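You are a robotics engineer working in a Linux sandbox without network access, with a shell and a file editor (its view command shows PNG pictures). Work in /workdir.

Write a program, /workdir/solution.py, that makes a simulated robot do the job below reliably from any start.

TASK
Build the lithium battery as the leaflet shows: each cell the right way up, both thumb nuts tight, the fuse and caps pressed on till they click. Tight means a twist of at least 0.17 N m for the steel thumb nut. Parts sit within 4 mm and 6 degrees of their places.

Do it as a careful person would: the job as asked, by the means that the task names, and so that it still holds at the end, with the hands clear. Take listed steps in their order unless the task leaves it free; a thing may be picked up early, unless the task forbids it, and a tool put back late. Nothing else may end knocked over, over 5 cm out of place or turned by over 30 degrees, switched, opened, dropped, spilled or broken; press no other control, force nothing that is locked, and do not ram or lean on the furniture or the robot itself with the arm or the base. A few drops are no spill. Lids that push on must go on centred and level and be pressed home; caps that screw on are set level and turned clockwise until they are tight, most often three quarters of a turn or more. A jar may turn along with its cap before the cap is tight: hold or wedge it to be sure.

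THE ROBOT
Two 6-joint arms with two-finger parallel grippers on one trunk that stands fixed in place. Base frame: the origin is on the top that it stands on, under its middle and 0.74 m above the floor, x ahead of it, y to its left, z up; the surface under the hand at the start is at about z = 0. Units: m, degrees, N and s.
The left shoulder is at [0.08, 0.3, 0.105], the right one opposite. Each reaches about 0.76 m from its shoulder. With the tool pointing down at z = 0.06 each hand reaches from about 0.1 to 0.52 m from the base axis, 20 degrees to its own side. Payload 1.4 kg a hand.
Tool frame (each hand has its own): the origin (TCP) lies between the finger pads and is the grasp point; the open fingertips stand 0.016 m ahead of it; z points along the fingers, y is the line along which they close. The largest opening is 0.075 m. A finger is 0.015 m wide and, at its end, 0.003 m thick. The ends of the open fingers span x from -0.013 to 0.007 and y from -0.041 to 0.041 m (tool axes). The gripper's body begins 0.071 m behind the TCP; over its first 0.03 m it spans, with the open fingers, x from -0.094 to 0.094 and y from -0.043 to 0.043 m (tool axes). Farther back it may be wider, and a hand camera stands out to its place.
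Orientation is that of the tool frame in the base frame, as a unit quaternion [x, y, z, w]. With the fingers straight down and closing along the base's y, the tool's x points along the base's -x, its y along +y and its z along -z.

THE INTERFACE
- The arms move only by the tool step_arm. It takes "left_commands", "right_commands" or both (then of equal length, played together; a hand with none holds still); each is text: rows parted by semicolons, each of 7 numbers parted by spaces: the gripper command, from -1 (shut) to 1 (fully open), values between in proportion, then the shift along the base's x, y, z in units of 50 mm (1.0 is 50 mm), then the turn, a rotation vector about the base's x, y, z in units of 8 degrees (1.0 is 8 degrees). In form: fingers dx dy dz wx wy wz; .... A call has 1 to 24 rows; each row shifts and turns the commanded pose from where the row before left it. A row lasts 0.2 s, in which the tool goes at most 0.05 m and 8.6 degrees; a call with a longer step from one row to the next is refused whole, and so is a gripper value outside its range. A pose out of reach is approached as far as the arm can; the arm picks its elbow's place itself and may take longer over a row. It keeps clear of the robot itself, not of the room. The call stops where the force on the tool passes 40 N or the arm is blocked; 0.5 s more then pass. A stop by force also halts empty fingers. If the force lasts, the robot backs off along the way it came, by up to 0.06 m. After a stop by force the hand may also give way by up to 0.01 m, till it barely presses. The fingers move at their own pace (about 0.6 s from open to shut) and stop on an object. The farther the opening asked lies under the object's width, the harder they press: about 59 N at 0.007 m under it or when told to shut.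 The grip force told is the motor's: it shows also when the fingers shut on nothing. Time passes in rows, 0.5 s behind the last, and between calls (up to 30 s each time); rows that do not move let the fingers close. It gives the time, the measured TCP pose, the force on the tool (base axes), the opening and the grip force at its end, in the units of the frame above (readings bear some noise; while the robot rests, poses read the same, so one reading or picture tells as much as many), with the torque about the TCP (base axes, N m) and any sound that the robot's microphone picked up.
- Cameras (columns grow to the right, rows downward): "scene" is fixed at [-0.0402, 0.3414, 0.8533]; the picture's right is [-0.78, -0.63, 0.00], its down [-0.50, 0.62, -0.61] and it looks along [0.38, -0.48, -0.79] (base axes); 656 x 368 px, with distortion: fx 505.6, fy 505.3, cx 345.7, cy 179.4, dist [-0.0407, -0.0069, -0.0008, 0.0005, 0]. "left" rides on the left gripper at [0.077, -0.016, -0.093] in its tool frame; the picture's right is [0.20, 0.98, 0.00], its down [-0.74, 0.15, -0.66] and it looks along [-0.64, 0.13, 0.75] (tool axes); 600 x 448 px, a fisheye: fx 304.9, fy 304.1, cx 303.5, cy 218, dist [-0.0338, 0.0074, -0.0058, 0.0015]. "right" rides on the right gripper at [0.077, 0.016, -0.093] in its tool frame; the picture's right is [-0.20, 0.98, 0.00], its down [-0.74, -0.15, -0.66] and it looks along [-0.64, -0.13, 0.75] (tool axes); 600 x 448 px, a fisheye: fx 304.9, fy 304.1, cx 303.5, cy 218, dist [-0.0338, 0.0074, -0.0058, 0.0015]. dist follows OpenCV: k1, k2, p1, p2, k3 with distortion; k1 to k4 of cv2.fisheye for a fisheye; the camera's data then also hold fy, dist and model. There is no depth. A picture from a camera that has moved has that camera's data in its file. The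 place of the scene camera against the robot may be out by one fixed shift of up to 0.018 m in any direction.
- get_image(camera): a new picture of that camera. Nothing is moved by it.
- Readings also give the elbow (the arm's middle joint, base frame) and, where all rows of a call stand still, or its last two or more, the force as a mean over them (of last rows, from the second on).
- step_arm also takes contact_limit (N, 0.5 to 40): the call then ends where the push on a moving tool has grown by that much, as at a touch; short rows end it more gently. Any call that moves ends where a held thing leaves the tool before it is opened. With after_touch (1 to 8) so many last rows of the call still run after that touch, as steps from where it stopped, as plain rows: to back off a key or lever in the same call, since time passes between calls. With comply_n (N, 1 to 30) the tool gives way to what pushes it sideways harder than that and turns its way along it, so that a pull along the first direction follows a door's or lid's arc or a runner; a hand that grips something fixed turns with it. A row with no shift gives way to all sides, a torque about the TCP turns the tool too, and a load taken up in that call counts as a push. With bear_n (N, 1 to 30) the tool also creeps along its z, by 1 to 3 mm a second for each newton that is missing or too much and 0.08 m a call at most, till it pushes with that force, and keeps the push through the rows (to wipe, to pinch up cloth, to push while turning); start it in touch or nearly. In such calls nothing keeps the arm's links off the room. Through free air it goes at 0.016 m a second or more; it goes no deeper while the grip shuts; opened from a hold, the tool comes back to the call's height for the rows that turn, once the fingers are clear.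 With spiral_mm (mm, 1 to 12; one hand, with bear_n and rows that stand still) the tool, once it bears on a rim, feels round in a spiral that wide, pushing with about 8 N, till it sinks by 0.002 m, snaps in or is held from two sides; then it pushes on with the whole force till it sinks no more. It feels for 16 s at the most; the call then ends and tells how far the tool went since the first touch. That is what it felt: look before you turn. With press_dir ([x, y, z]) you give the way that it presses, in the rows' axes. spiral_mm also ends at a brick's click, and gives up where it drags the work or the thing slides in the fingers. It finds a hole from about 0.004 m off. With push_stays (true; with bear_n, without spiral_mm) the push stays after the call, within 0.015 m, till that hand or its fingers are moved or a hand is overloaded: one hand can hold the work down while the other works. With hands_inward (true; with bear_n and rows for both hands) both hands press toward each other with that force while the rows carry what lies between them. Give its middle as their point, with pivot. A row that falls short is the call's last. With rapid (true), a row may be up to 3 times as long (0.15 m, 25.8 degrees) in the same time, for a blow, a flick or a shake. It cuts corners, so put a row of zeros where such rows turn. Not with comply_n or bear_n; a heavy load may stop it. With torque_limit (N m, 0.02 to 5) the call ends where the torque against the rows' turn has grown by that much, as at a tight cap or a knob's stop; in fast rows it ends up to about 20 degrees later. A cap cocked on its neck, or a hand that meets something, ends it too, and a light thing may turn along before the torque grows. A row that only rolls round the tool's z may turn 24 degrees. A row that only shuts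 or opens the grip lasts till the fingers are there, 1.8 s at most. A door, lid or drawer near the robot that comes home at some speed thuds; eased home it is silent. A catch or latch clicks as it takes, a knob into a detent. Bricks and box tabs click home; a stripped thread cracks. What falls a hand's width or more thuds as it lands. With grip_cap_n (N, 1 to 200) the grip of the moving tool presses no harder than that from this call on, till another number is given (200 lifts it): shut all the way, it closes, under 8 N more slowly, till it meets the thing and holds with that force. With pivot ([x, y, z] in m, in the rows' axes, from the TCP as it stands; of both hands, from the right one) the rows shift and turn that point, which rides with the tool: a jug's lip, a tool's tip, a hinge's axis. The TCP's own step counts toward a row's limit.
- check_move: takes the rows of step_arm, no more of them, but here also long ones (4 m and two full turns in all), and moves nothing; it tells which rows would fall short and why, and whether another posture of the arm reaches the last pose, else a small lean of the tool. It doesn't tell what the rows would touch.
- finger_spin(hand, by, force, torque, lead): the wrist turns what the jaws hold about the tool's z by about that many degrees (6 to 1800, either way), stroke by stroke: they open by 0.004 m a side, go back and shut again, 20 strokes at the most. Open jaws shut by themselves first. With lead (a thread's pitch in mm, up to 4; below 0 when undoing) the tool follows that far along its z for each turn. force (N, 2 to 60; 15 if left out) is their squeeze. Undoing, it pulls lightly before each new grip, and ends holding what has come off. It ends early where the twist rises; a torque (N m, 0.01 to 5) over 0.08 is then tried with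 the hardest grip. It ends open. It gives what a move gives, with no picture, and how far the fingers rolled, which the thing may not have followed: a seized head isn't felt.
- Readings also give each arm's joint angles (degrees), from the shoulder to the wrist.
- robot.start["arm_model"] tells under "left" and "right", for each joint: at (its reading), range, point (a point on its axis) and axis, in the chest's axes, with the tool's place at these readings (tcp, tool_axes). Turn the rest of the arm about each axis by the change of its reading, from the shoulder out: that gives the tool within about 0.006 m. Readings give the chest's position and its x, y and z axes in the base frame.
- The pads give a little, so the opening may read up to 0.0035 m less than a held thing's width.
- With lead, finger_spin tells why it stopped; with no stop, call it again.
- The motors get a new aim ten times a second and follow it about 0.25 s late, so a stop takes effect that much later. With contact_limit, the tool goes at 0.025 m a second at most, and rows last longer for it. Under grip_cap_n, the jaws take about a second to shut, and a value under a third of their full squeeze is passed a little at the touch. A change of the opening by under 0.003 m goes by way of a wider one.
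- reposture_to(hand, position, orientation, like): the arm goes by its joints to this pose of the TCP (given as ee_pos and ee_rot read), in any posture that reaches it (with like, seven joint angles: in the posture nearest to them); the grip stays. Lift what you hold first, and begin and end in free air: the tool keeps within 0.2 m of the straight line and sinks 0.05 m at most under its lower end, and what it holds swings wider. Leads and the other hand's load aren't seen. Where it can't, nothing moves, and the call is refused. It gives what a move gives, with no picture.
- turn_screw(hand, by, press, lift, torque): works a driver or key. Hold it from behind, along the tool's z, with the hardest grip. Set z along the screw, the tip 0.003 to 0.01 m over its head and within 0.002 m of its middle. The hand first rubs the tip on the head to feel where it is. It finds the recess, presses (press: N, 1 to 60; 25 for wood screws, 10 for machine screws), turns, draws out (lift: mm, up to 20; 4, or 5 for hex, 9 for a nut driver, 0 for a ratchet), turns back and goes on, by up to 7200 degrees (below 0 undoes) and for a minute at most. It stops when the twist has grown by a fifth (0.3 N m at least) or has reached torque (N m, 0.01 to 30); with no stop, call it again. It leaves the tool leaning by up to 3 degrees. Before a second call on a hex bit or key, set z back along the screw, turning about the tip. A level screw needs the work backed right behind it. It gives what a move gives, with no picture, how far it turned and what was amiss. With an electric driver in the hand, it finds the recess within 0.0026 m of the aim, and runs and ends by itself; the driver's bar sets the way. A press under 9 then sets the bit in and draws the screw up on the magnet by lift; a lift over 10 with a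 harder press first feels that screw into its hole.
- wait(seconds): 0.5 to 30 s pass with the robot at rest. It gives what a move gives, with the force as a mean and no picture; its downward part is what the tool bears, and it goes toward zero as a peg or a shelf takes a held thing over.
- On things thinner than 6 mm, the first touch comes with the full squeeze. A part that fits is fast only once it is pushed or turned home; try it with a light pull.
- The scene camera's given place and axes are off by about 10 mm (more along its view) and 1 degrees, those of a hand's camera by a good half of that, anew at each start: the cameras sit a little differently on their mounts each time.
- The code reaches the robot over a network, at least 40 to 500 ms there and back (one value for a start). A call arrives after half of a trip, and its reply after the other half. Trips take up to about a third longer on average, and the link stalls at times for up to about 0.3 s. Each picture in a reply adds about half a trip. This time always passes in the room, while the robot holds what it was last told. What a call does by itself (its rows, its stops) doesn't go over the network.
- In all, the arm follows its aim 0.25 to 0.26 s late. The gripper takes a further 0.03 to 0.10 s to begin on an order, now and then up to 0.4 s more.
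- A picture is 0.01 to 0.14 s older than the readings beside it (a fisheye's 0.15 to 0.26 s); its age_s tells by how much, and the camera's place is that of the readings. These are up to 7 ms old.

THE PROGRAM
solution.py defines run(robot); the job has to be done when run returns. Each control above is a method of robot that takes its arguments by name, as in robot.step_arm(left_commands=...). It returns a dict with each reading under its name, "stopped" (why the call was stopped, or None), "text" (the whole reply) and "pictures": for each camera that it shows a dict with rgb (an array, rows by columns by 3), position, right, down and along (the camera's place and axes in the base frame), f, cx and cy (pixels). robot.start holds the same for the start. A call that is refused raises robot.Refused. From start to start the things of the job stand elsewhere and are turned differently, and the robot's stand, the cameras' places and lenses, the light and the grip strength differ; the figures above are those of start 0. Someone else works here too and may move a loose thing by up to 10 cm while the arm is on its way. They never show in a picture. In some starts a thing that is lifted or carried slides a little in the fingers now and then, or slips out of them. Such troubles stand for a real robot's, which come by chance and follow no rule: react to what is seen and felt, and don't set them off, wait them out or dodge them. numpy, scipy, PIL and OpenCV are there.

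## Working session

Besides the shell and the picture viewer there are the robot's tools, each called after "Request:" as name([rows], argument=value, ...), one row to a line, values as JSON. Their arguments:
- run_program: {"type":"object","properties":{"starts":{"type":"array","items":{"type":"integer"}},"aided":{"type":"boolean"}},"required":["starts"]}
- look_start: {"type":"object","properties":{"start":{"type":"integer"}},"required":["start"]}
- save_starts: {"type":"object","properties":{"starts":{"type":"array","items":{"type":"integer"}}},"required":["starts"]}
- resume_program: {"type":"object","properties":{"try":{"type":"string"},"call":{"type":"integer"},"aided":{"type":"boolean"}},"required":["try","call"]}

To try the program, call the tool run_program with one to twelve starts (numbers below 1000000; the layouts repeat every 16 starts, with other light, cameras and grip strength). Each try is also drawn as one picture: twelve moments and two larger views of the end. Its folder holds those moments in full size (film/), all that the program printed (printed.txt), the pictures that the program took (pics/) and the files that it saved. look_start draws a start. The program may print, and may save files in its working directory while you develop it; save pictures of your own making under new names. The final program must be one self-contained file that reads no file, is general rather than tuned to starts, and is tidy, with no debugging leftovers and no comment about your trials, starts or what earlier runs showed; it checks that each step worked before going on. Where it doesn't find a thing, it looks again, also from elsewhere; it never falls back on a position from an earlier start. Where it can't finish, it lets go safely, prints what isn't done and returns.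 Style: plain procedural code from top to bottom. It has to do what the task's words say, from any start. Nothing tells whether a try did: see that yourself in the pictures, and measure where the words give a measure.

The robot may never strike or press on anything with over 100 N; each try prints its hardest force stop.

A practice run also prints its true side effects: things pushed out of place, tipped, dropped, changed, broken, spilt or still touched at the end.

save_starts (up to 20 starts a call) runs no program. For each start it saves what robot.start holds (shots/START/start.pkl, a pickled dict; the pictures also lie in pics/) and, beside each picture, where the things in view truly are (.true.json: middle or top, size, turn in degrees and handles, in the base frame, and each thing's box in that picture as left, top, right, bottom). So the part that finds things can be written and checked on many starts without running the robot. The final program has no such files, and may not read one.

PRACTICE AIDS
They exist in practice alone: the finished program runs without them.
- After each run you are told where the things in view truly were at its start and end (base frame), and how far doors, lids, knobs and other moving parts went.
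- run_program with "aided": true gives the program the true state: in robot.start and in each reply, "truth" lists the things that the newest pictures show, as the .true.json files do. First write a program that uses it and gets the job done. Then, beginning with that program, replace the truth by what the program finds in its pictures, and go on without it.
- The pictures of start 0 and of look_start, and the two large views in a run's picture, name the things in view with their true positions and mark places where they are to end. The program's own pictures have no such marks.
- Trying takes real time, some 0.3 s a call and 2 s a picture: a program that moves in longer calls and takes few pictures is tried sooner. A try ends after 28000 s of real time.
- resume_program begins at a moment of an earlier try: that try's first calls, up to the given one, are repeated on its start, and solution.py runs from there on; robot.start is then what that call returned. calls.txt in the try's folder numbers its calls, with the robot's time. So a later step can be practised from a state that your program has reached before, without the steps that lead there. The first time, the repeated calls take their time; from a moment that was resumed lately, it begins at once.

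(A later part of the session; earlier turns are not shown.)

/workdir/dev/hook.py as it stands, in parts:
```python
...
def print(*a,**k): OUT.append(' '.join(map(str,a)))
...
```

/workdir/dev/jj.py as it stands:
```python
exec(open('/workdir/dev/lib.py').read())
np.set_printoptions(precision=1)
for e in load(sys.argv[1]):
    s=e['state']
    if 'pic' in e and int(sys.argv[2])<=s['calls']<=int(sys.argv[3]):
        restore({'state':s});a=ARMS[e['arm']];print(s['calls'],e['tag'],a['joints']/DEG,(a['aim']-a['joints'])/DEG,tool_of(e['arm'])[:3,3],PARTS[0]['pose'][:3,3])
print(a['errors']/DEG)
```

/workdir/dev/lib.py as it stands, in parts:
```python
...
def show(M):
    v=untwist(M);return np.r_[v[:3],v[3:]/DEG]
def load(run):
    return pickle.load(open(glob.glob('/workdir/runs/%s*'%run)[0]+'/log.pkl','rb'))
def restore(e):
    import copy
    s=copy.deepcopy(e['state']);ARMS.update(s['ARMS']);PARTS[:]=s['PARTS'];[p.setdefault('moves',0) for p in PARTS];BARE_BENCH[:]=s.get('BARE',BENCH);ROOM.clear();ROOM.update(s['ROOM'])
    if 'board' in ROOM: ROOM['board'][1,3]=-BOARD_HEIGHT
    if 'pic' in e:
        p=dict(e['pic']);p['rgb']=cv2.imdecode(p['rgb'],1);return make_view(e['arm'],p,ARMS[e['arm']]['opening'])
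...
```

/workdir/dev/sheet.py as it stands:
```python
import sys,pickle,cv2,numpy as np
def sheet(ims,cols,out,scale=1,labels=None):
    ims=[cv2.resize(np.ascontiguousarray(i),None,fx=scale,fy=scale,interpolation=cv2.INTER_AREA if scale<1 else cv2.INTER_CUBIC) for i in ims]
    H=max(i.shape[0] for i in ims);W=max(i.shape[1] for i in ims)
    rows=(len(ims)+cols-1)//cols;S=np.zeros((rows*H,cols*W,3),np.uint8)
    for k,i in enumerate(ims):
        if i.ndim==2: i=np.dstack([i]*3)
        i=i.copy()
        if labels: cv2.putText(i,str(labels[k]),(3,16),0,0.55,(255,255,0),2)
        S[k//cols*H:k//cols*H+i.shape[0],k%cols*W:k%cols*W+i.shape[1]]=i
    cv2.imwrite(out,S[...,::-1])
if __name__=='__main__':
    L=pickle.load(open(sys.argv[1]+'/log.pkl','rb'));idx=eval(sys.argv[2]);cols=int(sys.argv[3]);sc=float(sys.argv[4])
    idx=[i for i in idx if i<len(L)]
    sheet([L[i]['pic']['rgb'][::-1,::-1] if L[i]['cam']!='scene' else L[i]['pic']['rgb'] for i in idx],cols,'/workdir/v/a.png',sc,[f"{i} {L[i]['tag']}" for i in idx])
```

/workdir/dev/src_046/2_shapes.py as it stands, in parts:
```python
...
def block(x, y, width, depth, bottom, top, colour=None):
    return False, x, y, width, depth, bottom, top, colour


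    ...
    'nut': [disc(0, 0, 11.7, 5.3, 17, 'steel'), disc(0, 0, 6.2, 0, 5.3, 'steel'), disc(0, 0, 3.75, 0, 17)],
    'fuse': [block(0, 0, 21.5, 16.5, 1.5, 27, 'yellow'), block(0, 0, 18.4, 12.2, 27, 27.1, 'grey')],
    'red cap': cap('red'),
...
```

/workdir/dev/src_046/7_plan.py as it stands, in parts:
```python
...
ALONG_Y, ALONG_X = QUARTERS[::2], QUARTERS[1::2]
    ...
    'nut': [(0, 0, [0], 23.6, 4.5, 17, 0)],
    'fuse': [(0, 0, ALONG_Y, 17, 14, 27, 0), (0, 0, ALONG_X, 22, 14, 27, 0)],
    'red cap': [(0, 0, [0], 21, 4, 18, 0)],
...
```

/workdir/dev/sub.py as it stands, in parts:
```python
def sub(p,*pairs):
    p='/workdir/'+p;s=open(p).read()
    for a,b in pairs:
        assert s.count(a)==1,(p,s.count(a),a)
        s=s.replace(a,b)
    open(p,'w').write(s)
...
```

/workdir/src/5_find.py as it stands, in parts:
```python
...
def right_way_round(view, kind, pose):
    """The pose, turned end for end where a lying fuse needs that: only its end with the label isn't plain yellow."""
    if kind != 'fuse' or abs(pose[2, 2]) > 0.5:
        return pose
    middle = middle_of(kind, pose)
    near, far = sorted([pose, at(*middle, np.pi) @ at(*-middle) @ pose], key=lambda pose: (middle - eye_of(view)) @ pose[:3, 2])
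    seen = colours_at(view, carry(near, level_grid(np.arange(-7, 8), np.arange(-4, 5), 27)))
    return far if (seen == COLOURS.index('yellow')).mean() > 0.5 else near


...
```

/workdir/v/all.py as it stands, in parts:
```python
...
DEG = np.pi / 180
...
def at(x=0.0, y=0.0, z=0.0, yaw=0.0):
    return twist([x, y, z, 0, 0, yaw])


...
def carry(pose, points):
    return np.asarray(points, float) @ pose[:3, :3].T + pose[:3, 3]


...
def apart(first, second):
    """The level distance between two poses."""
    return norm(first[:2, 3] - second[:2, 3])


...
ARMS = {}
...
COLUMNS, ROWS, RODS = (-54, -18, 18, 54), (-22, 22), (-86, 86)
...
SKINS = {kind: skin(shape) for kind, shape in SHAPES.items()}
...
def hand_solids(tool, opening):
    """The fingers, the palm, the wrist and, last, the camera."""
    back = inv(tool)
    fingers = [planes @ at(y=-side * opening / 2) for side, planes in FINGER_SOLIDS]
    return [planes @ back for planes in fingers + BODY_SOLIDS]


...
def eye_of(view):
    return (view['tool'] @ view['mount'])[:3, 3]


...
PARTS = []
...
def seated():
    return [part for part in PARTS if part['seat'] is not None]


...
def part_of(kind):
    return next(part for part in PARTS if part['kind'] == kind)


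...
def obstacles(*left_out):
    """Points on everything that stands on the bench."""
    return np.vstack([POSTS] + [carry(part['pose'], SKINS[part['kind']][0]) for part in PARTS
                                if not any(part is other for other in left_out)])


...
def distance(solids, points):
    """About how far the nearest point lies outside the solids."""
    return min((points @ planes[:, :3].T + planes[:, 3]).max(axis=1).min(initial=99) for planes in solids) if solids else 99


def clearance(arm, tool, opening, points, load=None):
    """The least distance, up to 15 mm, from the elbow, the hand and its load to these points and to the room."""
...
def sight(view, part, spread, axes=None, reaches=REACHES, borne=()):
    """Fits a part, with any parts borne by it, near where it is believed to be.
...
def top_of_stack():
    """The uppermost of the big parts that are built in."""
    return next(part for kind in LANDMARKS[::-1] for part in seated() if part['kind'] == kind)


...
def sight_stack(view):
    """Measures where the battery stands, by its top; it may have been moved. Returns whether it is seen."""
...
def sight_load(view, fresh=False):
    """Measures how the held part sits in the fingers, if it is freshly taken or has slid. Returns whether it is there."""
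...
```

```bash
cd /workdir; export OMP_NUM_THREADS=1; cat > dev/gb.py <<'E'
exec(open('/workdir/dev/lib.py').read())
SEATS={'fuse':('cover',at(0,-20,14.7)),'red cap':('red link',at(0,-12,24.8)),'black cap':('black link',at(0,-12,24.8))}
out=[]
for d in sorted(glob.glob('/workdir/runs/%s_start*'%sys.argv[1])):
    L=pickle.load(open(d+'/log.pkl','rb'))
    for i,e in enumerate(L):
        if e['tag']!='gauge': continue
        arm=e['arm'];kind=e['state']['ARMS'][arm]['held']['kind']
        if kind not in SEATS and kind!='nut': continue
        j=i+1
        while j<len(L) and L[j]['tag']in('watch','glance'): j+=1
        if j>=len(L) or L[j]['tag']!='leave': continue
        v=restore(e);p=ARMS[arm]['held'];nx=L[i+1]['state'];Hg=nx['ARMS'][arm]['held']['in hand']
        sight_load(v);sight_stack(v);top=top_of_stack()
        p['pose']=v['tool']@Hg
        res=[]
        for spread in (np.array([2,2,0.05,0.1*DEG,0.1*DEG,0.5*DEG]),np.array([1,1,0.05,0.1*DEG,0.1*DEG,0.5*DEG])*[0.4,0.4,1,1,1,1]):
            pose,s,n=sight(v,p,spread,reaches=(4,2.5,1.5));res.append(inv(v['tool'])@pose)
        w=restore(L[j-1]);q=ARMS[arm]['held'];Hl=q['in hand'];sight_load(w);sight_stack(w)
        if kind=='nut':
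            goal=min((part_of('holder')['pose']@at(x,0,105.7) for x in RODS),key=lambda g:apart(g,q['pose']))
        else: goal=part_of(SEATS[kind][0])['pose']@SEATS[kind][1]
        ray=goal[:3,3]-eye_of(w);el=np.degrees(np.arcsin(-ray[2]/norm(ray)));u=ray[:2]/norm(ray[:2]);R=np.array([u,[-u[1],u[0]]])
        errs=[R@((w['tool']@H)[:3,3]-goal[:3,3])[:2] for H in (Hg,*res)]
        print(d[-3:],'%-9s'%kind,'el%.0f'%el,'n%2d'%(j-i),'slid' if not np.allclose(Hl,Hg) else '    ',*[x.round(1) for x in errs],'s%.2f'%s)
        if np.allclose(Hl,Hg): out.append((kind,errs))
for k in ('fuse','red cap','black cap','nut'):
    E=np.array([e for kk,e in out if kk==k]);print(k,len(E),'mean',E.mean(0).round(2).tolist(),'rms',np.sqrt((E**2).mean(0)).round(2).tolist())
E
python3 dev/gb.py '04[56]'
```

```text
101 nut       el62 n 9      [ 0.1 -0.5] [ 0.4 -0.3] [ 0.3 -0.4] s0.51
101 nut       el52 n 5      [-0.4  0.3] [-0. -0.] [-0.1  0. ] s0.59
101 fuse      el53 n 8      [-0.5  0.1] [-0.3  0.2] [-0.3  0.2] s0.65
101 red cap   el70 n 8      [0.3 0.5] [0.  0.6] [0.  0.5] s0.44
101 black cap el52 n 8      [ 0.4 -0.6] [ 0.7 -0.7] [ 0.7 -0.7] s0.40
t90 nut       el62 n 6      [-0.2  0.3] [-0.5  0.4] [-0.4  0.4] s0.48
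t90 nut       el46 n 5      [0.4 0.3] [0.4 0.4] [0.5 0.4] s0.56
t90 fuse      el41 n 6      [-0.7  0.4] [-0.6  0.4] [-0.6  0.4] s0.66
t90 red cap   el71 n 5      [-0.  -0.7] [ 0.3 -0.1] [ 0.3 -0.3] s0.50
t90 black cap el61 n 8      [ 0.4 -0.6] [ 0.5 -0.6] [ 0.4 -0.6] s0.35
t91 nut       el62 n 7      [-0.5 -1. ] [-0.2 -1.1] [-0.2 -1.1] s0.61
t91 nut       el47 n 5      [0.3 0.2] [0.5 0.2] [0.5 0.2] s0.65
t91 fuse      el64 n 6      [-0.3  0.2] [-0.3  0.2] [-0.3  0.2] s0.74
t91 red cap   el46 n 6      [-0.3 -0. ] [-0.4 -0.3] [-0.4 -0.1] s0.39
t91 black cap el71 n 6      [0.3 0.6] [-0.4  0.8] [0.4 0.7] s0.08
t92 nut       el47 n12      [ 0.1 -0.6] [ 0.5 -0.4] [ 0.5 -0.4] s0.60
t92 nut       el54 n 5      [0.5 0.4] [0.7 0. ] [0.6 0.1] s0.40
t92 fuse      el55 n16      [-0.8 -0. ] [-0.8  0.3] [-0.8  0.2] s0.66
t92 red cap   el63 n 5      [ 1.3 -0.1] [1.2 0. ] [1.2 0. ] s0.41
t92 black cap el71 n 7      [-1.4  0.1] [-2.1  2.1] [-1.2  0.1] s0.13
t93 nut       el63 n 8      [ 0.6 -0.3] [ 0.5 -0.3] [ 0.5 -0.3] s0.50
t93 nut       el63 n 5      [-0.8 -0. ] [-0.7 -0.1] [-0.8 -0.1] s0.53
t94 nut       el62 n 8      [ 0.9 -0.1] [1.1 0.2] [1.  0.2] s0.50
t94 nut       el62 n 8      [0.6 0.6] [1.  0.4] [1.  0.5] s0.50
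t94 fuse      el42 n 5      [-0.7  0.1] [-0.8  0.2] [-0.8  0.2] s0.54
t94 red cap   el62 n 8      [ 0.7 -0.8] [ 0.2 -0.8] [ 0.6 -0.7] s0.42
t94 black cap el62 n 8      [1.7 0.6] [1.7 0.6] [1.7 0.6] s0.31
t95 nut       el64 n 6      [0.8 1.1] [0.3 1.1] [0.4 1.2] s0.40
t95 nut       el46 n10      [-0.7  0.9] [-0.4  1.3] [-0.6  1.1] s0.57
t95 fuse      el56 n 7      [-0.9 -0.2] [-0.9 -0.1] [-0.9 -0.1] s0.55
t95 red cap   el71 n 7      [-0.1 -0.1] [-0.1 -0.2] [-0.1 -0.2] s0.46
t95 black cap el72 n11      [2.  1.5] [2.4 1.8] [2.3 1.7] s0.19
t97 nut       el44 n 6      [1.7 0.2] [2.  0.2] [2.  0.2] s0.74
t97 nut       el36 n 5      [ 0. -0.] [ 0.1 -0. ] [ 0.1 -0. ] s0.73
t97 fuse      el46 n10      [-1.2 -0.2] [-1.5  0.1] [-1.5  0.1] s0.42
t97 red cap   el69 n 5      [-0.1  0.4] [-0.3  0.1] [-0.3  0.1] s0.53
t97 black cap el74 n 8      [-1.6  0.2] [-0.7  0.1] [-0.9  0.1] s0.46
t98 nut       el61 n 6      [0.8 0.1] [0.8 0.1] [0.7 0. ] s0.40
t98 nut       el62 n 5      [ 0.1 -1. ] [ 0.3 -1.1] [ 0.3 -1.1] s0.48
t98 fuse      el54 n 5      [-0.7  0. ] [-0.8  0.3] [-0.8  0.2] s0.64
t98 red cap   el62 n 5      [2.5 0.1] [2.4 0.5] [2.4 0.4] s0.57
t98 black cap el37 n 8      [-1.2 -0.2] [-1.2 -0. ] [-1.2 -0.1] s0.42
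t99 nut       el61 n 6      [ 0.3 -1.2] [ 0.4 -1.2] [ 0.4 -1.2] s0.60
t99 nut       el62 n 5      [-0. -1.] [ 0.3 -1. ] [ 0.3 -1. ] s0.66
t99 fuse      el36 n16      [-1.3  0.3] [-1.6  0.2] [-1.5  0.2] s0.64
t99 red cap   el47 n 5      [-0.4  0.2] [-0.3  0.2] [-0.3  0.2] s0.65
t99 black cap el62 n 6      [ 0.6 -0.1] [1.  0.3] [1.  0.2] s0.52
102 nut       el46 n 8      [-0.4 -0.2] [ 0.1 -0. ] [ 0. -0.] s0.63
102 nut       el52 n 6      [0.1 0.6] [0.  0.3] [0.1 0.4] s0.39
103 nut       el64 n 5      [-0.5 -0.7] [-0.3 -0.3] [-0.4 -0.4] s0.44
103 nut       el48 n 6      [0.1 0.4] [0.6 0.1] [0.3 0.2] s0.55
103 fuse      el56 n12      [-0.1 -0.3] [-0.  -0.2] [-0.  -0.2] s0.44
103 red cap   el72 n 8      [-1.1  0.5] [-1.4  0.7] [-1.4  0.6] s0.40
103 black cap el48 n 6      [0.7 0. ] [ 0.6 -0. ] [ 0.6 -0. ] s0.59
104 nut       el54 n13      [-0.6 -0.2] [-0.6 -0.3] [-0.6 -0.3] s0.68
104 nut       el55 n 6      [-0.4  0.4] [-0.4  0.3] [-0.4  0.3] s0.31
104 fuse      el56 n25      [-0.8 -0.1] [-1.1  0.2] [-1.   0.2] s0.73
104 red cap   el64 n 5      [1.9 0.1] [1.9 0.3] [1.9 0.2] s0.53
104 black cap el64 n 8      [1.1 0.4] [1.1 0.5] [1.1 0.5] s0.30
105 nut       el63 n 7      [ 0.6 -0.6] [ 0.9 -0.6] [ 0.9 -0.6] s0.47
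105 nut       el64 n 6      [ 1.1 -0. ] [ 1.5 -0.3] [ 1.4 -0.2] s0.52
105 fuse      el50 n11      [ 0.  -0.1] [-0.3  0.2] [-0.3  0.2] s0.66
105 red cap   el63 n 8      [-0.7  0.1] [-0.5  0.1] [-0.5  0.1] s0.57
105 black cap el65 n 9      [2.7 0.3] [2.5 0.6] [2.6 0.4] s0.19
106 nut       el64 n17      [-2.7 -0.5] [-2.8 -0.7] [-2.8 -0.7] s0.51
106 nut       el49 n 5      [-0.8  1.1] [-0.6  1.1] [-0.7  1.1] s0.60
106 fuse      el45 n 9      [-0.9  0.1] [-0.9  0.1] [-0.9  0.1] s0.65
106 red cap   el65 n10      [ 1.8 -0.2] [ 2.2 -0.5] [ 2.1 -0.4] s0.54
106 black cap el66 n 8      [ 0.7 -0.1] [ 0.9 -0.1] [ 0.9 -0.1] s0.26
107 nut       el64 n 6      [1.2 0.1] [1.4 0.4] [1.4 0.4] s0.56
107 nut       el48 n 7      [-0.1  1.2] [0.2 0.7] [0.2 0.8] s0.63
107 fuse      el65 n 6      [-1.   0.4] [-1.   0.4] [-1.   0.4] s0.67
107 red cap   el48 n 8      [-0.4 -0.2] [-0.5 -0.2] [-0.5 -0.2] s0.52
107 black cap el73 n 8      [-0.9  0.1] [-1.3  0.2] [-1.1  0. ] s0.25
108 nut       el49 n 5      [ 0.3 -0.4] [ 0.6 -0.3] [ 0.5 -0.3] s0.57
108 nut       el55 n 5      [-1.  -0.6] [-1.1 -0.6] [-1.1 -0.6] s0.41
108 fuse      el57 n13      [-1.3 -0.1] [-1.   0.2] [-1.   0.2] s0.71
108 red cap   el55 n 7      [ 2.2 -0.2] [ 2.1 -0.1] [ 2.2 -0.1] s0.70
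108 black cap el41 n11      [ 1.2 -0.8] [ 1.1 -0.3] [ 1.2 -0.5] s0.51
109 nut       el70 n 5      [-0.1 -1.1] [ 0.  -1.4] [ 0.  -1.4] s0.44
109 nut       el50 n 6      [-0.9  0.4] [-0.4  0.4] [-0.6  0.4] s0.58
109 fuse      el31 n10      [-3.4 -0.1] [-3.9 -0. ] [-3.6 -0. ] s0.33
109 red cap   el65 n 8      [ 0.3 -0.5] [ 0.5 -0.7] [ 0.5 -0.7] s0.59
109 black cap el63 n 8      [ 0.9 -0.2] [ 0.9 -0.2] [ 0.9 -0.2] s0.24
110 nut       el62 n12      [0.5 0.8] [0.6 0.7] [0.6 0.7] s0.58
110 nut       el63 n 8      [0.1 1.1] [0.3 1.1] [0.3 1.1] s0.59
110 fuse      el42 n 8      [-1.   0.1] [-1.2  0.1] [-1.1  0.1] s0.60
110 red cap   el62 n 5      [ 0.6 -0.6] [ 0.7 -0.5] [ 0.6 -0.5] s0.63
110 black cap el46 n 5      [ 0.  -0.1] [-0.1  0.1] [-0.1  0. ] s0.47
111 nut       el62 n22      [-1.2  0.1] [-0.9 -0.1] [-1.  -0.1] s0.53
111 nut       el53 n 9      [-0.8 -0.8] [-0.6 -0.7] [-0.6 -0.7] s0.43
111 fuse      el54 n18      [-1.5 -0.1] [-1.4 -0.1] [-1.4 -0.1] s0.49
111 red cap   el71 n 5      [ 0.6 -0.5] [ 0.6 -0.2] [ 0.6 -0.3] s0.55
111 black cap el71 n 8      [-0.   0.1] [-0.1 -0.2] [-0.1 -0.1] s0.21
112 nut       el39 n11      [ 0.8 -0.1] [ 0.9 -0.2] [ 0.9 -0.2] s0.70
112 nut       el48 n 5      [-0.2  0.1] [0.1 0.1] [0.1 0.1] s0.62
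112 fuse      el37 n 8      [-1.   0.2] [-0.8  0.2] [-0.9  0.2] s0.51
112 red cap   el64 n13      [ 0.8 -0.6] [ 0.5 -0.8] [ 0.7 -0.7] s0.45
112 black cap el64 n 6      [0.4 0.6] [0.3 0.6] [0.3 0.6] s0.30
113 nut       el46 n 5      [ 0.6 -0.3] [ 1.1 -0.3] [ 1.  -0.3] s0.58
113 nut       el38 n 5      [-0.7  0.1] [-0.5  0.1] [-0.5  0.1] s0.65
113 fuse      el48 n 9      [-1.2 -0.5] [-1.1 -0.1] [-1.1 -0.2] s0.40
113 red cap   el70 n 5      [ 1. -0.] [1.4 0. ] [1.4 0.1] s0.59
113 black cap el70 n 5      [ 0.3 -0.3] [ 0.4 -0.5] [ 0.4 -0.4] s0.32
fuse 20 mean [[-0.96, 0.02], [-1.02, 0.14], [-1.0, 0.13]] rms [[1.18, 0.22], [1.28, 0.23], [1.22, 0.23]]
red cap 20 mean [[0.54, -0.14], [0.53, -0.09], [0.55, -0.09]] rms [[1.1, 0.4], [1.15, 0.42], [1.15, 0.4]]
black cap 20 mean [[0.42, 0.08], [0.41, 0.26], [0.5, 0.12]] rms [[1.15, 0.51], [1.21, 0.74], [1.15, 0.54]]
nut 44 mean [[-0.01, -0.01], [0.18, -0.04], [0.13, -0.02]] rms [[0.76, 0.63], [0.83, 0.62], [0.81, 0.62]]
```

```bash
cd /workdir; python3 - <<'E'
import json,glob
f=sorted(glob.glob('shots/*/pics/*.true.json'))
seen=set()
for g in f[:12]:
    d=json.load(open(g))
    T=d if isinstance(d,list) else d.get('things',d)
    for t in (T if isinstance(T,list) else T.items()):
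        s=str(t)
        n=t.get('name') if isinstance(t,dict) else t[0]
        if n not in seen and any(w in s for w in('fuse','cap','nut')): seen.add(n);print(s[:300])
E
grep -h -i "fuse" runs/046_start10[3-8]/out.txt | grep -v -E "pick|begin|put|survey" | cut -c1-200 | head
```

```text
{'name': 'steel thumb nut', 'centre': [0.186, -0.068, 0.009], 'size': [0.023, 0.024, 0.017], 'yaw': -71.0, 'tilt': 0, 'foot_top_z': [0.0, 0.017]}
```

```bash
cd /workdir; grep -l -i '"name": "[^"]*fuse' -r shots runs --include=*.json 2>/dev/null | head -3; grep -r -i -h -o -E "fuse[^;]{0,20}\[[-0-9., ]*\][^;]{0,100}" runs/046_start1*/*.txt 2>/dev/null | grep -v pick | head -5; ls runs/046_start103; cat > dev/fz.py <<'E'
# fit of the fuse's top/bottom heights when it sits in its socket / stands on the cover, against the cover's pose
exec(open('/workdir/dev/lib.py').read())
ims=[];lab=[]
for d in sorted(glob.glob('/workdir/runs/%s_start*'%sys.argv[1])):
    L=pickle.load(open(d+'/log.pkl','rb'));row=[]
    for i,e in enumerate(L):
        if 'pic' not in e or e['tag'] not in('leave','watch','gauge','glance'): continue
        f=[p for p in e['state']['PARTS'] if p['kind']=='fuse' and p['seat'] is not None]
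        if not f: continue
        v=restore(e);p=part_of('fuse')
        if ARMS[e['arm']]['held']: sight_load(v)
        if not sight_stack(v): continue
        pose,s,n=sight(v,p,np.array([0.3,0.3,2,0.01*DEG,0.01*DEG,0.3*DEG]),reaches=(4,2.5,1.5))
        if n>60 and s>0.5: row.append((inv(p['pose'])@pose)[:3,3])
    if row: print(d[-3:],len(row),np.median(row,axis=0))
E
OMP_NUM_THREADS=1 python3 dev/fz.py 046
```

```text
calls.txt
film
film.png
log.pkl
out.txt
pics
printed.txt
solution.py
103 10 [ 0.01  0.13 -0.79]
104 2 [ 0.03 -0.16 -0.89]
105 3 [-0.05 -0.63 -0.84]
106 1 [-0.    0.02 -0.74]
107 17 [-0.19  0.43 -1.79]
108 14 [ 0.05  0.25 -1.39]
109 1 [-0.06  0.06 -0.4 ]
110 14 [ 0.01 -0.02 -0.64]
111 2 [-0.18  0.04 -1.39]
112 2 [-0.08  0.04 -0.49]
113 14 [ 0.16 -0.16 -0.81]
```

```bash
cd /workdir; export OMP_NUM_THREADS=1; python3 - <<'E'
exec(open('dev/sub.py').read())
sub('src/2_shapes.py',("block(0, 0, 21.5, 16.5, 1.5, 27, 'yellow'), block(0, 0, 18.4, 12.2, 27, 27.1, 'grey')","block(0, 0, 21.5, 16.5, 0.5, 26, 'yellow'), block(0, 0, 18.4, 12.2, 26, 26.1, 'grey')"))
sub('src/7_plan.py',("[(0, 0, ALONG_Y, 17, 14, 27, 0), (0, 0, ALONG_X, 22, 14, 27, 0)]","[(0, 0, ALONG_Y, 17, 13.5, 26, 0), (0, 0, ALONG_X, 22, 13.5, 26, 0)]"))
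sub('src/5_find.py',("np.arange(-4, 5), 27)","np.arange(-4, 5), 26)"))
E
python3 dev/gb.py '04[56]' | grep fuse; W=220 dev/lg.sh 046_start109 3000 v | sed -n '/set_down True @1122/,/@1181/p'; python3 dev/jj.py 046_start109 1124 1154 2>&1 | cut -c1-200 | head -50
```

```text
101 fuse      el53 n 8      [-0.5  0.1] [-0.8 -0.1] [-0.7 -0. ] s0.64
t90 fuse      el41 n 6      [-0.7  0.4] [0.7 0.3] [0.4 0.3] s0.63
t91 fuse      el64 n 6      [-0.3  0.2] [0.2 0.2] [0.2 0.2] s0.80
t92 fuse      el55 n16      [-0.8 -0. ] [-1.2 -0.1] [-1.2 -0.1] s0.57
t94 fuse      el42 n 5      [-0.7  0.1] [-2.  -0.4] [ 0.1 -0. ] s0.49
t95 fuse      el56 n 7      [-0.9 -0.2] [-0.3 -0.2] [-0.4 -0.2] s0.59
t97 fuse      el46 n10      [-1.2 -0.2] [-0.4 -0. ] [-0.5  0. ] s0.47
t98 fuse      el54 n 5      [-0.7  0. ] [0.1 0.1] [0.  0.1] s0.60
t99 fuse      el36 n16      [-1.3  0.3] [-2.  -0.2] [-1.8 -0.1] s0.52
103 fuse      el56 n12      [-0.1 -0.3] [ 0.7 -0.3] [ 0.6 -0.3] s0.45
104 fuse      el56 n25      [-0.8 -0.1] [-0.3  0.1] [-0.3  0.1] s0.81
105 fuse      el50 n11      [ 0.  -0.1] [0.8 0.1] [0.7 0.1] s0.69
106 fuse      el45 n 9      [-0.9  0.1] [0.2 0.1] [0.  0.1] s0.67
107 fuse      el65 n 6      [-1.   0.4] [-0.5  0.4] [-0.6  0.4] s0.67
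108 fuse      el57 n13      [-1.3 -0.1] [-1.4 -0.1] [-1.4 -0.1] s0.58
109 fuse      el31 n10      [-3.4 -0.1] [-2.6  0. ] [-2.9 -0.1] s0.40
110 fuse      el42 n 8      [-1.   0.1] [0.3 0.1] [-0.4  0. ] s0.61
111 fuse      el54 n18      [-1.5 -0.1] [-0.7 -0.2] [-0.9 -0.2] s0.52
112 fuse      el37 n 8      [-1.   0.2] [0.  0.2] [-0.3  0.2] s0.43
113 fuse      el48 n 9      [-1.2 -0.5] [-0.4 -0.2] [-0.5 -0.2] s0.46
fuse 20 mean [[-0.96, 0.02], [-0.48, -0.01], [-0.5, 0.01]] rms [[1.17, 0.22], [1.04, 0.2], [0.97, 0.17]]
  set_down True @1122
  free_hand None @1123
  search True @1125
  reach_for False @1137
  pick False fuse right c1.30 tilt-24 w34.5  @1137
  free_hand None @1138
  search True @1140
  STOP@1152 stopped in row 3 (right hand): the force on the tool passed its limit at 41 N (the readings are from after the stop); the commanded pose is now the measured one
  reach_for False @1152
  pick False fuse right c1.51 tilt-16 w33.5  @1152
  free_hand None @1153
  search True @1155
  reach_for False @1167
  pick False fuse right c1.39 tilt-16 w33.8  @1167
  free_hand None @1168
  search True @1170
  reach_for True @1178
  pick True fuse right c1.65 tilt-32 w21.1 [-0.2  0.1 -0.7 -0.  -0.1 -0.1] @1181
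1125 look_from [27.8 17.3 72.6 82.4  0.8 28.1] [-0.2  0.5 -0.4  0.3 -0.3 -0.3] [ 348.2 -109.6  177.5] [ 350.8 -107.8   -1.8]
1127 reach_for [55.9  6.2 88.7 79.  23.3 66.8] [ 0.2 -0.4  0.4 -0.3  0.3  0.3] [249.  -47.  166.4] [ 349.8 -106.5   -0.9]
1129 reach_for [ 55.5   7.2 111.   56.3  23.8  67.5] [-0.2  0.5  0.4 -0.3  0.3  0.3] [251.4 -49.8  64.8] [ 353.  -106.3    0.7]
1131 reach_for [ 55.4   9.3 115.3  49.8  23.8  67.1] [-0.2  0.5  0.4 -0.3  0.3 -0.3] [252.6 -49.2  36.3] [ 353.  -106.3    0.7]
1140 look_from [42.  14.7 76.1 84.2  0.2 42.2] [-0.2  0.5 -0.4  0.3 -0.3 -0.3] [274.2 -48.  178.3] [ 353.  -106.3    0.7]
1142 reach_for [50.8  7.8 86.6 80.8 14.9 60.6] [ 0.2 -0.5  0.4 -0.3  0.3  0.3] [250.3 -52.9 165.4] [ 351.4 -106.2    0. ]
1144 reach_for [ 51.3   8.3 109.2  58.2  15.8  61.9] [ 0.2  0.5  0.4 -0.3  0.3  0.3] [249.3 -53.7  64.4] [ 351.4 -106.2    0. ]
1146 reach_for [ 51.6   9.1 113.1  52.5  15.6  62.1] [ 0.2  0.5  0.4 -0.3 -0.3  0.3] [248.8 -50.7  43.9] [ 351.4 -106.2    0. ]
[ 1.9 -1.1 -0.  -1.8 -1.1  1.7  0.7  0. ]
```

```bash
cd /workdir; export OMP_NUM_THREADS=1; sed -n '1128,1156p' runs/046_start109/calls.txt | cut -c1-110; python3 - <<'E'
exec(open('/workdir/dev/lib.py').read())
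L=load('046_start109')
for e in L:
    c=e['state']['calls']
    if 1127<=c<=1182 and e['tag'] in('reach_for','pick'):
        v=restore(e);p=part_of('fuse');print(c,show(v['tool'])[:3],show(p['pose']),'op %.0f'%v['opening'],'clear %.1f'%clearance('right',v['tool'],v['opening'],obstacles(p)),'own %.1f'%distance(hand_solids(v['tool'],v['opening']),carry(p['pose'],SKINS['fuse'][0])))
print([(p['kind'],show(p['pose'])[[0,1,5]].round()) for p in PARTS if p['seat'] is None or p['kind']=='holder'])
E
R=046 CROP=150,450,90,330 python3 dev/multi.py 4 0.5 109:1127,1129,1131,1142,1144,1146,1159,1161,1174,1176,1178,1181
```

```text
1128 2295.4 s step_arm
1129 2295.6 s get_image
1130 2296.9 s step_arm
1131 2297.1 s get_image
1132 2299.3 s step_arm
1133 2301.3 s step_arm
1134 2303.3 s step_arm
1135 2305.4 s step_arm
1136 2307.4 s step_arm
1137 2309.4 s step_arm
1138 2312.3 s step_arm
1139 2314.1 s step_arm
1140 2314.2 s get_image
1141 2317.0 s step_arm
1142 2317.1 s get_image
1143 2319.5 s step_arm
1144 2319.6 s get_image
1145 2321.0 s step_arm
1146 2321.1 s get_image
1147 2323.3 s step_arm
1148 2325.4 s step_arm
1149 2327.5 s step_arm
1150 2329.5 s step_arm
1151 2331.5 s step_arm
1152 2332.6 s step_arm
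1153 2335.2 s step_arm
1154 2336.9 s step_arm
1155 2337.0 s get_image
1156 2339.5 s step_arm
1127 [248.39 -46.07 164.96] [ 253.45  -48.97   -0.08    0.      0.01 -102.66] op 35 clear 15.0 own 99.0
1129 [250.92 -49.3   62.95] [ 255.67  -50.51   -0.06   -0.      0.   -103.5 ] op 35 clear 15.0 own 16.8
1131 [252.06 -48.64  34.15] [ 255.62  -50.09   -0.22   -0.06    0.   -103.21] op 35 clear 10.5 own 6.2
1142 [249.54 -52.02 163.69] [252.49 -53.75  -0.51   0.     0.    79.19] op 35 clear 15.0 own 99.0
1144 [248.36 -53.18  62.54] [253.21 -53.69  -0.01   0.02  -0.01  78.52] op 35 clear 15.0 own 18.8
1146 [248.14 -50.09  42.39] [251.74 -52.43  -0.11   0.03   0.02  78.81] op 35 clear 5.1 own 4.7
1157 [250.   -51.48 164.48] [ 252.08  -53.83   -0.01   -0.02    0.02 -101.26] op 35 clear 15.0 own 99.0
1159 [248.82 -54.03  62.  ] [ 253.35  -53.9    -0.04   -0.01    0.01 -101.1 ] op 35 clear 15.0 own 17.8
1161 [249.77 -52.55  42.08] [ 252.85  -53.21   -0.22   -0.02    0.04 -101.32] op 34 clear 4.6 own 6.2
1172 [247.82 -48.78 165.59] [ 252.08  -53.74   -0.03   -0.01    0.01 -100.97] op 34 clear 15.0 own 99.0
1174 [245.4  -54.16  62.09] [ 252.08  -53.74   -0.03   -0.01    0.01 -100.97] op 34 clear 15.0 own 14.2
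1176 [247.65 -51.43  32.73] [ 253.55  -52.42   -0.06    0.01    0.01 -101.07] op 34 clear 15.0 own 6.3
1181 [247.99 -51.52 177.02] [ 252.86  -52.04   -0.4    -0.02   -0.05 -101.25] op 21 clear 15.0 own 99.0
[('holder', array([ 356., -103.,  -89.])), ('black cap', array([ 163., -276.,   -0.])), ('red cap', array([ 231., -200.,    0.])), ('fuse', array([ 253.,  -52., -101.]))]
```

View /workdir/v/a.png

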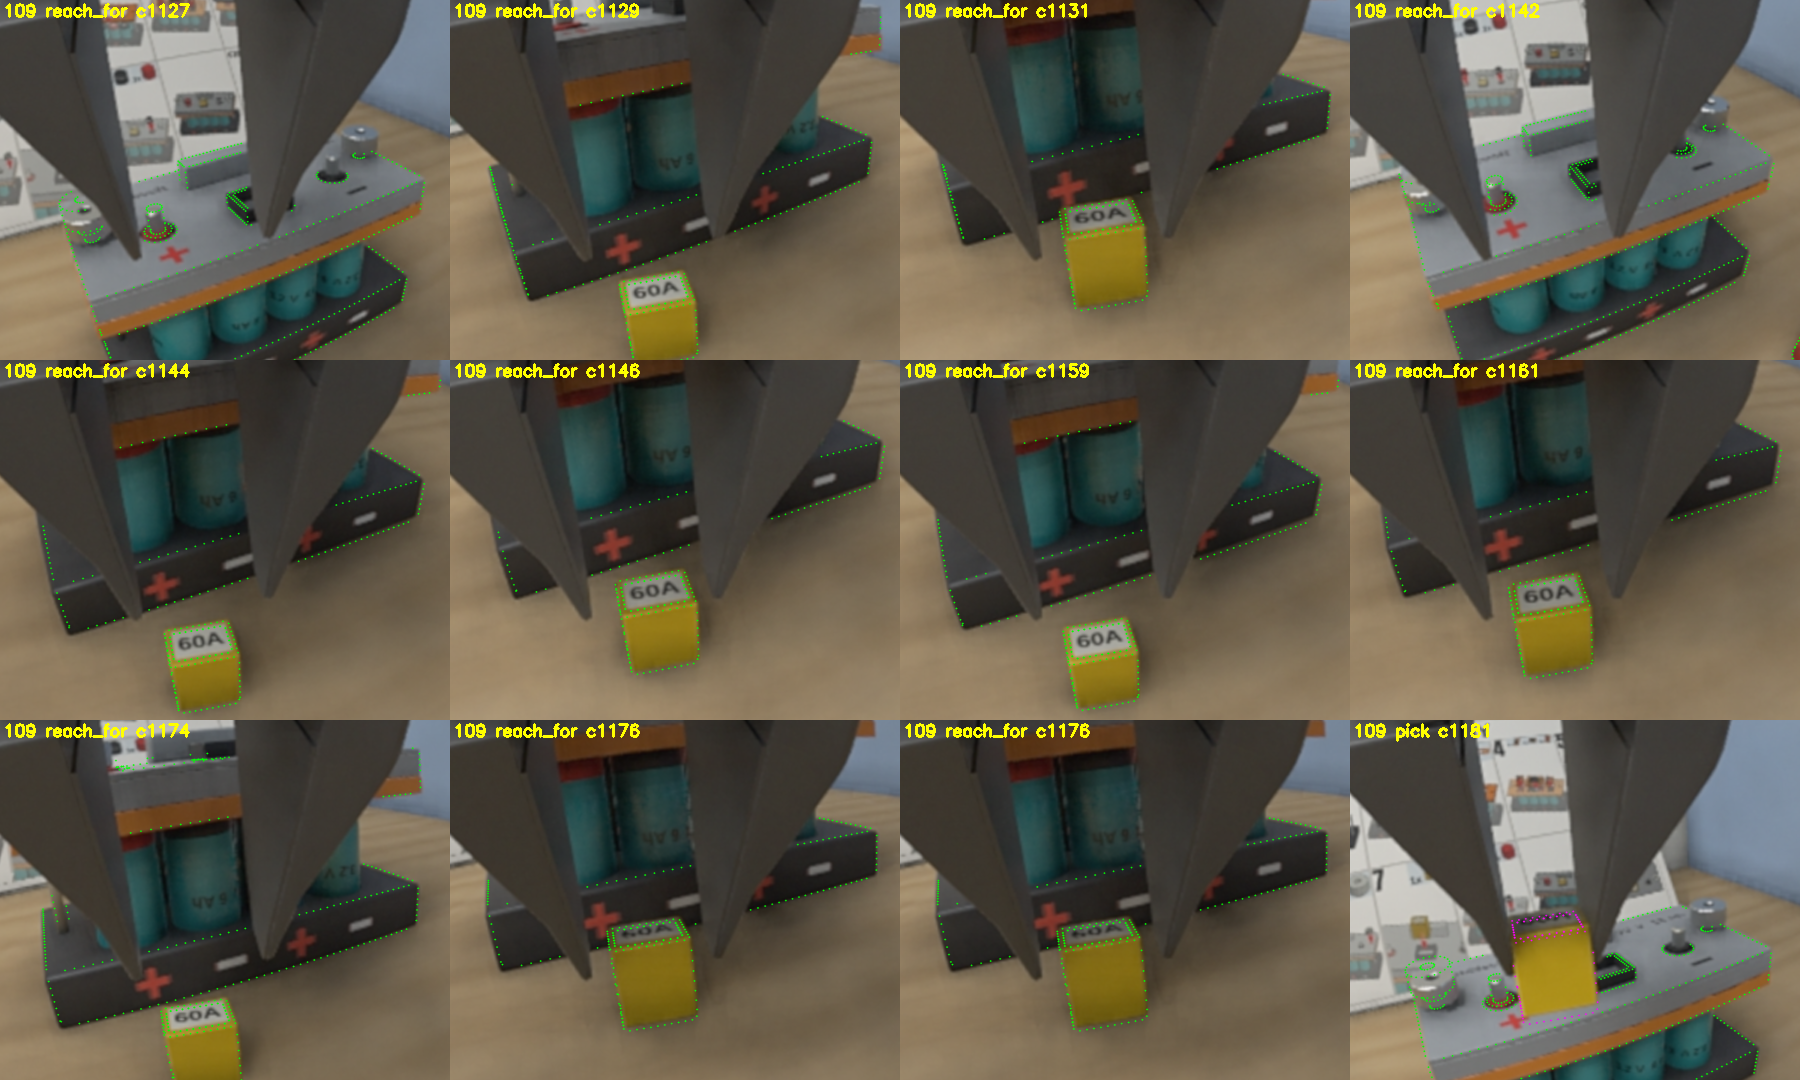

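```bash
cd /workdir; export OMP_NUM_THREADS=1; python3 - <<'E'
exec(open('/workdir/dev/lib.py').read())
L=load('046_start109')
for e in L:
    c=e['state']['calls']
    if c in(801-2,799,798,1131,1146,1161,1176) and e['tag'] in('reach_for','pick'):
        v=restore(e);p=part_of('fuse');print(c,show(v['tool'])[:3],'roll',v['joints'][5]/DEG)
        S=hand_solids(v['tool'],v['opening'])
        for q in seated():
            if q['kind'] in('cover','nut','red link','frame'):
                P=carry(q['pose'],SKINS[q['kind']][0]);D=np.array([(P@s[:,:3].T+s[:,3]).max(1) for s in S]);i,j=np.unravel_index(D.argmin(),D.shape)
                if D.min()<25: print('  ',q['kind'],'solid',i,'d %.1f'%D.min(),carry(inv(v['tool']),P[j]))
E
sed -n 1,134p src/1_geometry.py | grep -n -E "CRANK|HAND|UPPER|FORE" 
```

```text
1131 [252.06 -48.64  34.15] roll 67.11016572306507
   frame solid 4 d 15.3 [-56.59  47.54 -30.87]
   cover solid 4 d 11.9 [-62.42  47.58 -44.37]
   red link solid 6 d 17.9 [-106.49   15.7   -40.12]
   nut solid 6 d 10.5 [-104.5    50.55  -49.96]
1146 [248.14 -50.09  42.39] roll 62.266551644867135
   frame solid 4 d 15.0 [-54.23  42.47 -26.94]
   cover solid 5 d 10.3 [-58.3   42.74 -41.07]
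   red link solid 6 d 13.6 [-101.06   16.25  -44.4 ]
   nut solid 6 d 5.1 [-99.1   51.44 -52.95]
1161 [249.77 -52.55  42.08] roll 61.8906878055322
   frame solid 4 d 14.6 [-54.48  41.96 -28.01]
   cover solid 5 d 9.6 [-57.69  45.94 -42.39]
   red link solid 6 d 12.5 [-100.16   18.97  -45.51]
   nut solid 6 d 4.6 [-98.57  54.09 -54.39]
1176 [247.65 -51.43  32.73] roll 68.26094457370112
67:UPPER_ARM, FOREARM, WRIST, HAND, CRANK, FOREARM_BEND = 264.0, 252.2, 74.0, 166.3, 44.0, 13.76 * DEG
91:    pose = pose @ twist([0, 0, UPPER_ARM, 0, joints[2] - FOREARM_BEND, 0])
92:    pose = pose @ twist([0, 0, FOREARM, 0, joints[3] + FOREARM_BEND, 0])
93:    return pose @ twist([0, 0, WRIST, joints[4], 0, 0]) @ turn(z=joints[5]) @ at(CRANK, 0, HAND)
98:    wrist = carry(pose, [-CRANK, 0, -HAND]) - foot(arm)
104:    elbow = np.arccos(np.clip((out ** 2 + up ** 2 - UPPER_ARM ** 2 - FOREARM ** 2) / (2 * UPPER_ARM * FOREARM), -1, 1))
105:    shoulder = np.arctan2(out, up) - np.arctan2(FOREARM * np.sin(elbow), UPPER_ARM + FOREARM * np.cos(elbow))
106:    elbow += FOREARM_BEND
114:    elbow = wrist + 0.48 * np.sin(joints[1] + joints[2] - FOREARM_BEND)
```

```bash
cd /workdir; cat > dev/cs.py <<'E'
import re,glob,sys,collections
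rows=[]
for f in sorted(glob.glob('/workdir/runs/%s_start*/out.txt'%sys.argv[1])):
    L=open(f).read().splitlines()
    for i,l in enumerate(L):
        m=re.match(r'  pick (True|False) (.*?) (left|right) c(\S+) tilt(\S+) .*@(\d+)',l)
        if not m: continue
        res='pickfail';n=0
        if m.group(1)=='True':
            res='?'
            for k in L[i+1:]:
                if k.startswith('  enter False'): n+=1
                mm=re.match(r'  (leave|set_down|free_hand) (\w+) @(\d+)',k)
                if 'thud' in k: res='fell';break
                if mm: res=mm.group(1)+mm.group(2)[0]+' %d'%(int(mm.group(3))-int(m.group(6)));break
        rows.append((float(m.group(4)),m.group(2),m.group(5),res,n,f.split('start')[1][:3]))
for r in sorted(rows):
    if r[0]>float(sys.argv[2]) and not r[3].startswith('set_downT'): print(*r)
print(len(rows))
E
python3 dev/cs.py '046' 1.35 | awk '{printf "%s | ", $0} NR%3==0 {print ""}'; echo; python3 dev/cs.py '046' 0 | grep -E "leaveT ([6-9][0-9]|[0-9]{3})"
```

```text
1.39 cover -8 leaveT 15 0 105 | 1.39 cover -8 leaveT 15 0 107 | 1.39 fuse -16 pickfail 0 109 | 
1.39 minus cell -24 leaveT 19 0 109 | 1.39 minus cell -8 leaveT 21 0 110 | 1.4 plus cell -8 leaveT 15 0 113 | 
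1.42 cover -8 leaveT 15 0 103 | 1.44 cover -8 leaveT 15 0 110 | 1.45 cover -8 leaveT 15 0 106 | 
1.45 minus cell 10 leaveT 22 0 109 | 1.46 frame -8 leaveT 17 0 111 | 1.46 minus cell -32 leaveT 15 0 107 | 
1.47 plus cell -24 leaveT 17 0 109 | 1.48 plus cell -24 leaveT 18 0 106 | 1.48 red link -32 leaveT 20 0 108 | 
1.49 fuse 45 pickfail 0 102 | 1.5 frame -0 leaveT 17 0 102 | 1.5 fuse 45 pickfail 0 102 | 
1.51 fuse -16 pickfail 0 109 | 1.52 minus cell -16 leaveT 20 0 109 | 1.54 black cap -8 leaveT 20 0 110 | 
1.55 black cap -8 leaveT 21 0 103 | 1.55 black cap 10 leaveT 26 0 104 | 1.55 black link -24 leaveT 19 0 112 | 
1.56 frame -16 leaveT 15 0 106 | 1.56 frame -16 leaveT 221 2 105 | 1.57 frame -16 leaveT 17 0 107 | 
1.6 black cap 10 leaveT 25 0 106 | 1.61 frame 20 leaveT 18 0 113 | 1.64 black cap 10 leaveT 29 0 105 | 
1.65 frame -8 leaveT 15 0 108 | 1.65 frame -8 pickfail 0 108 | 1.65 fuse -32 leaveT 108 1 109 | 
1.66 black cap 20 pickfail 0 109 | 1.66 frame -24 leaveT 17 0 103 | 1.66 plus cell -24 leaveT 22 0 110 | 
1.67 minus cell -24 leaveT 16 0 110 | 1.68 black cap 10 leaveT 25 0 109 | 1.7 black cap 20 leaveT 26 0 111 | 
1.71 fuse -40 pickfail 0 102 | 1.72 frame -24 leaveT 16 0 112 | 1.85 frame -0 leaveT 16 0 104 | 
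2.06 frame -24 leaveT 21 0 109 | 2.2 minus cell 65 set_downF 3 0 102 | 2.21 black cap 10 leaveT 23 0 112 | 
2.21 fuse 45 pickfail 0 102 | 270 | 
0.98 fuse -0 leaveT 60 0 104
1.01 red link -16 leaveT 91 1 110
1.07 plus cell -0 leaveT 99 0 109
1.56 frame -16 leaveT 221 2 105
1.65 fuse -32 leaveT 108 1 109
```

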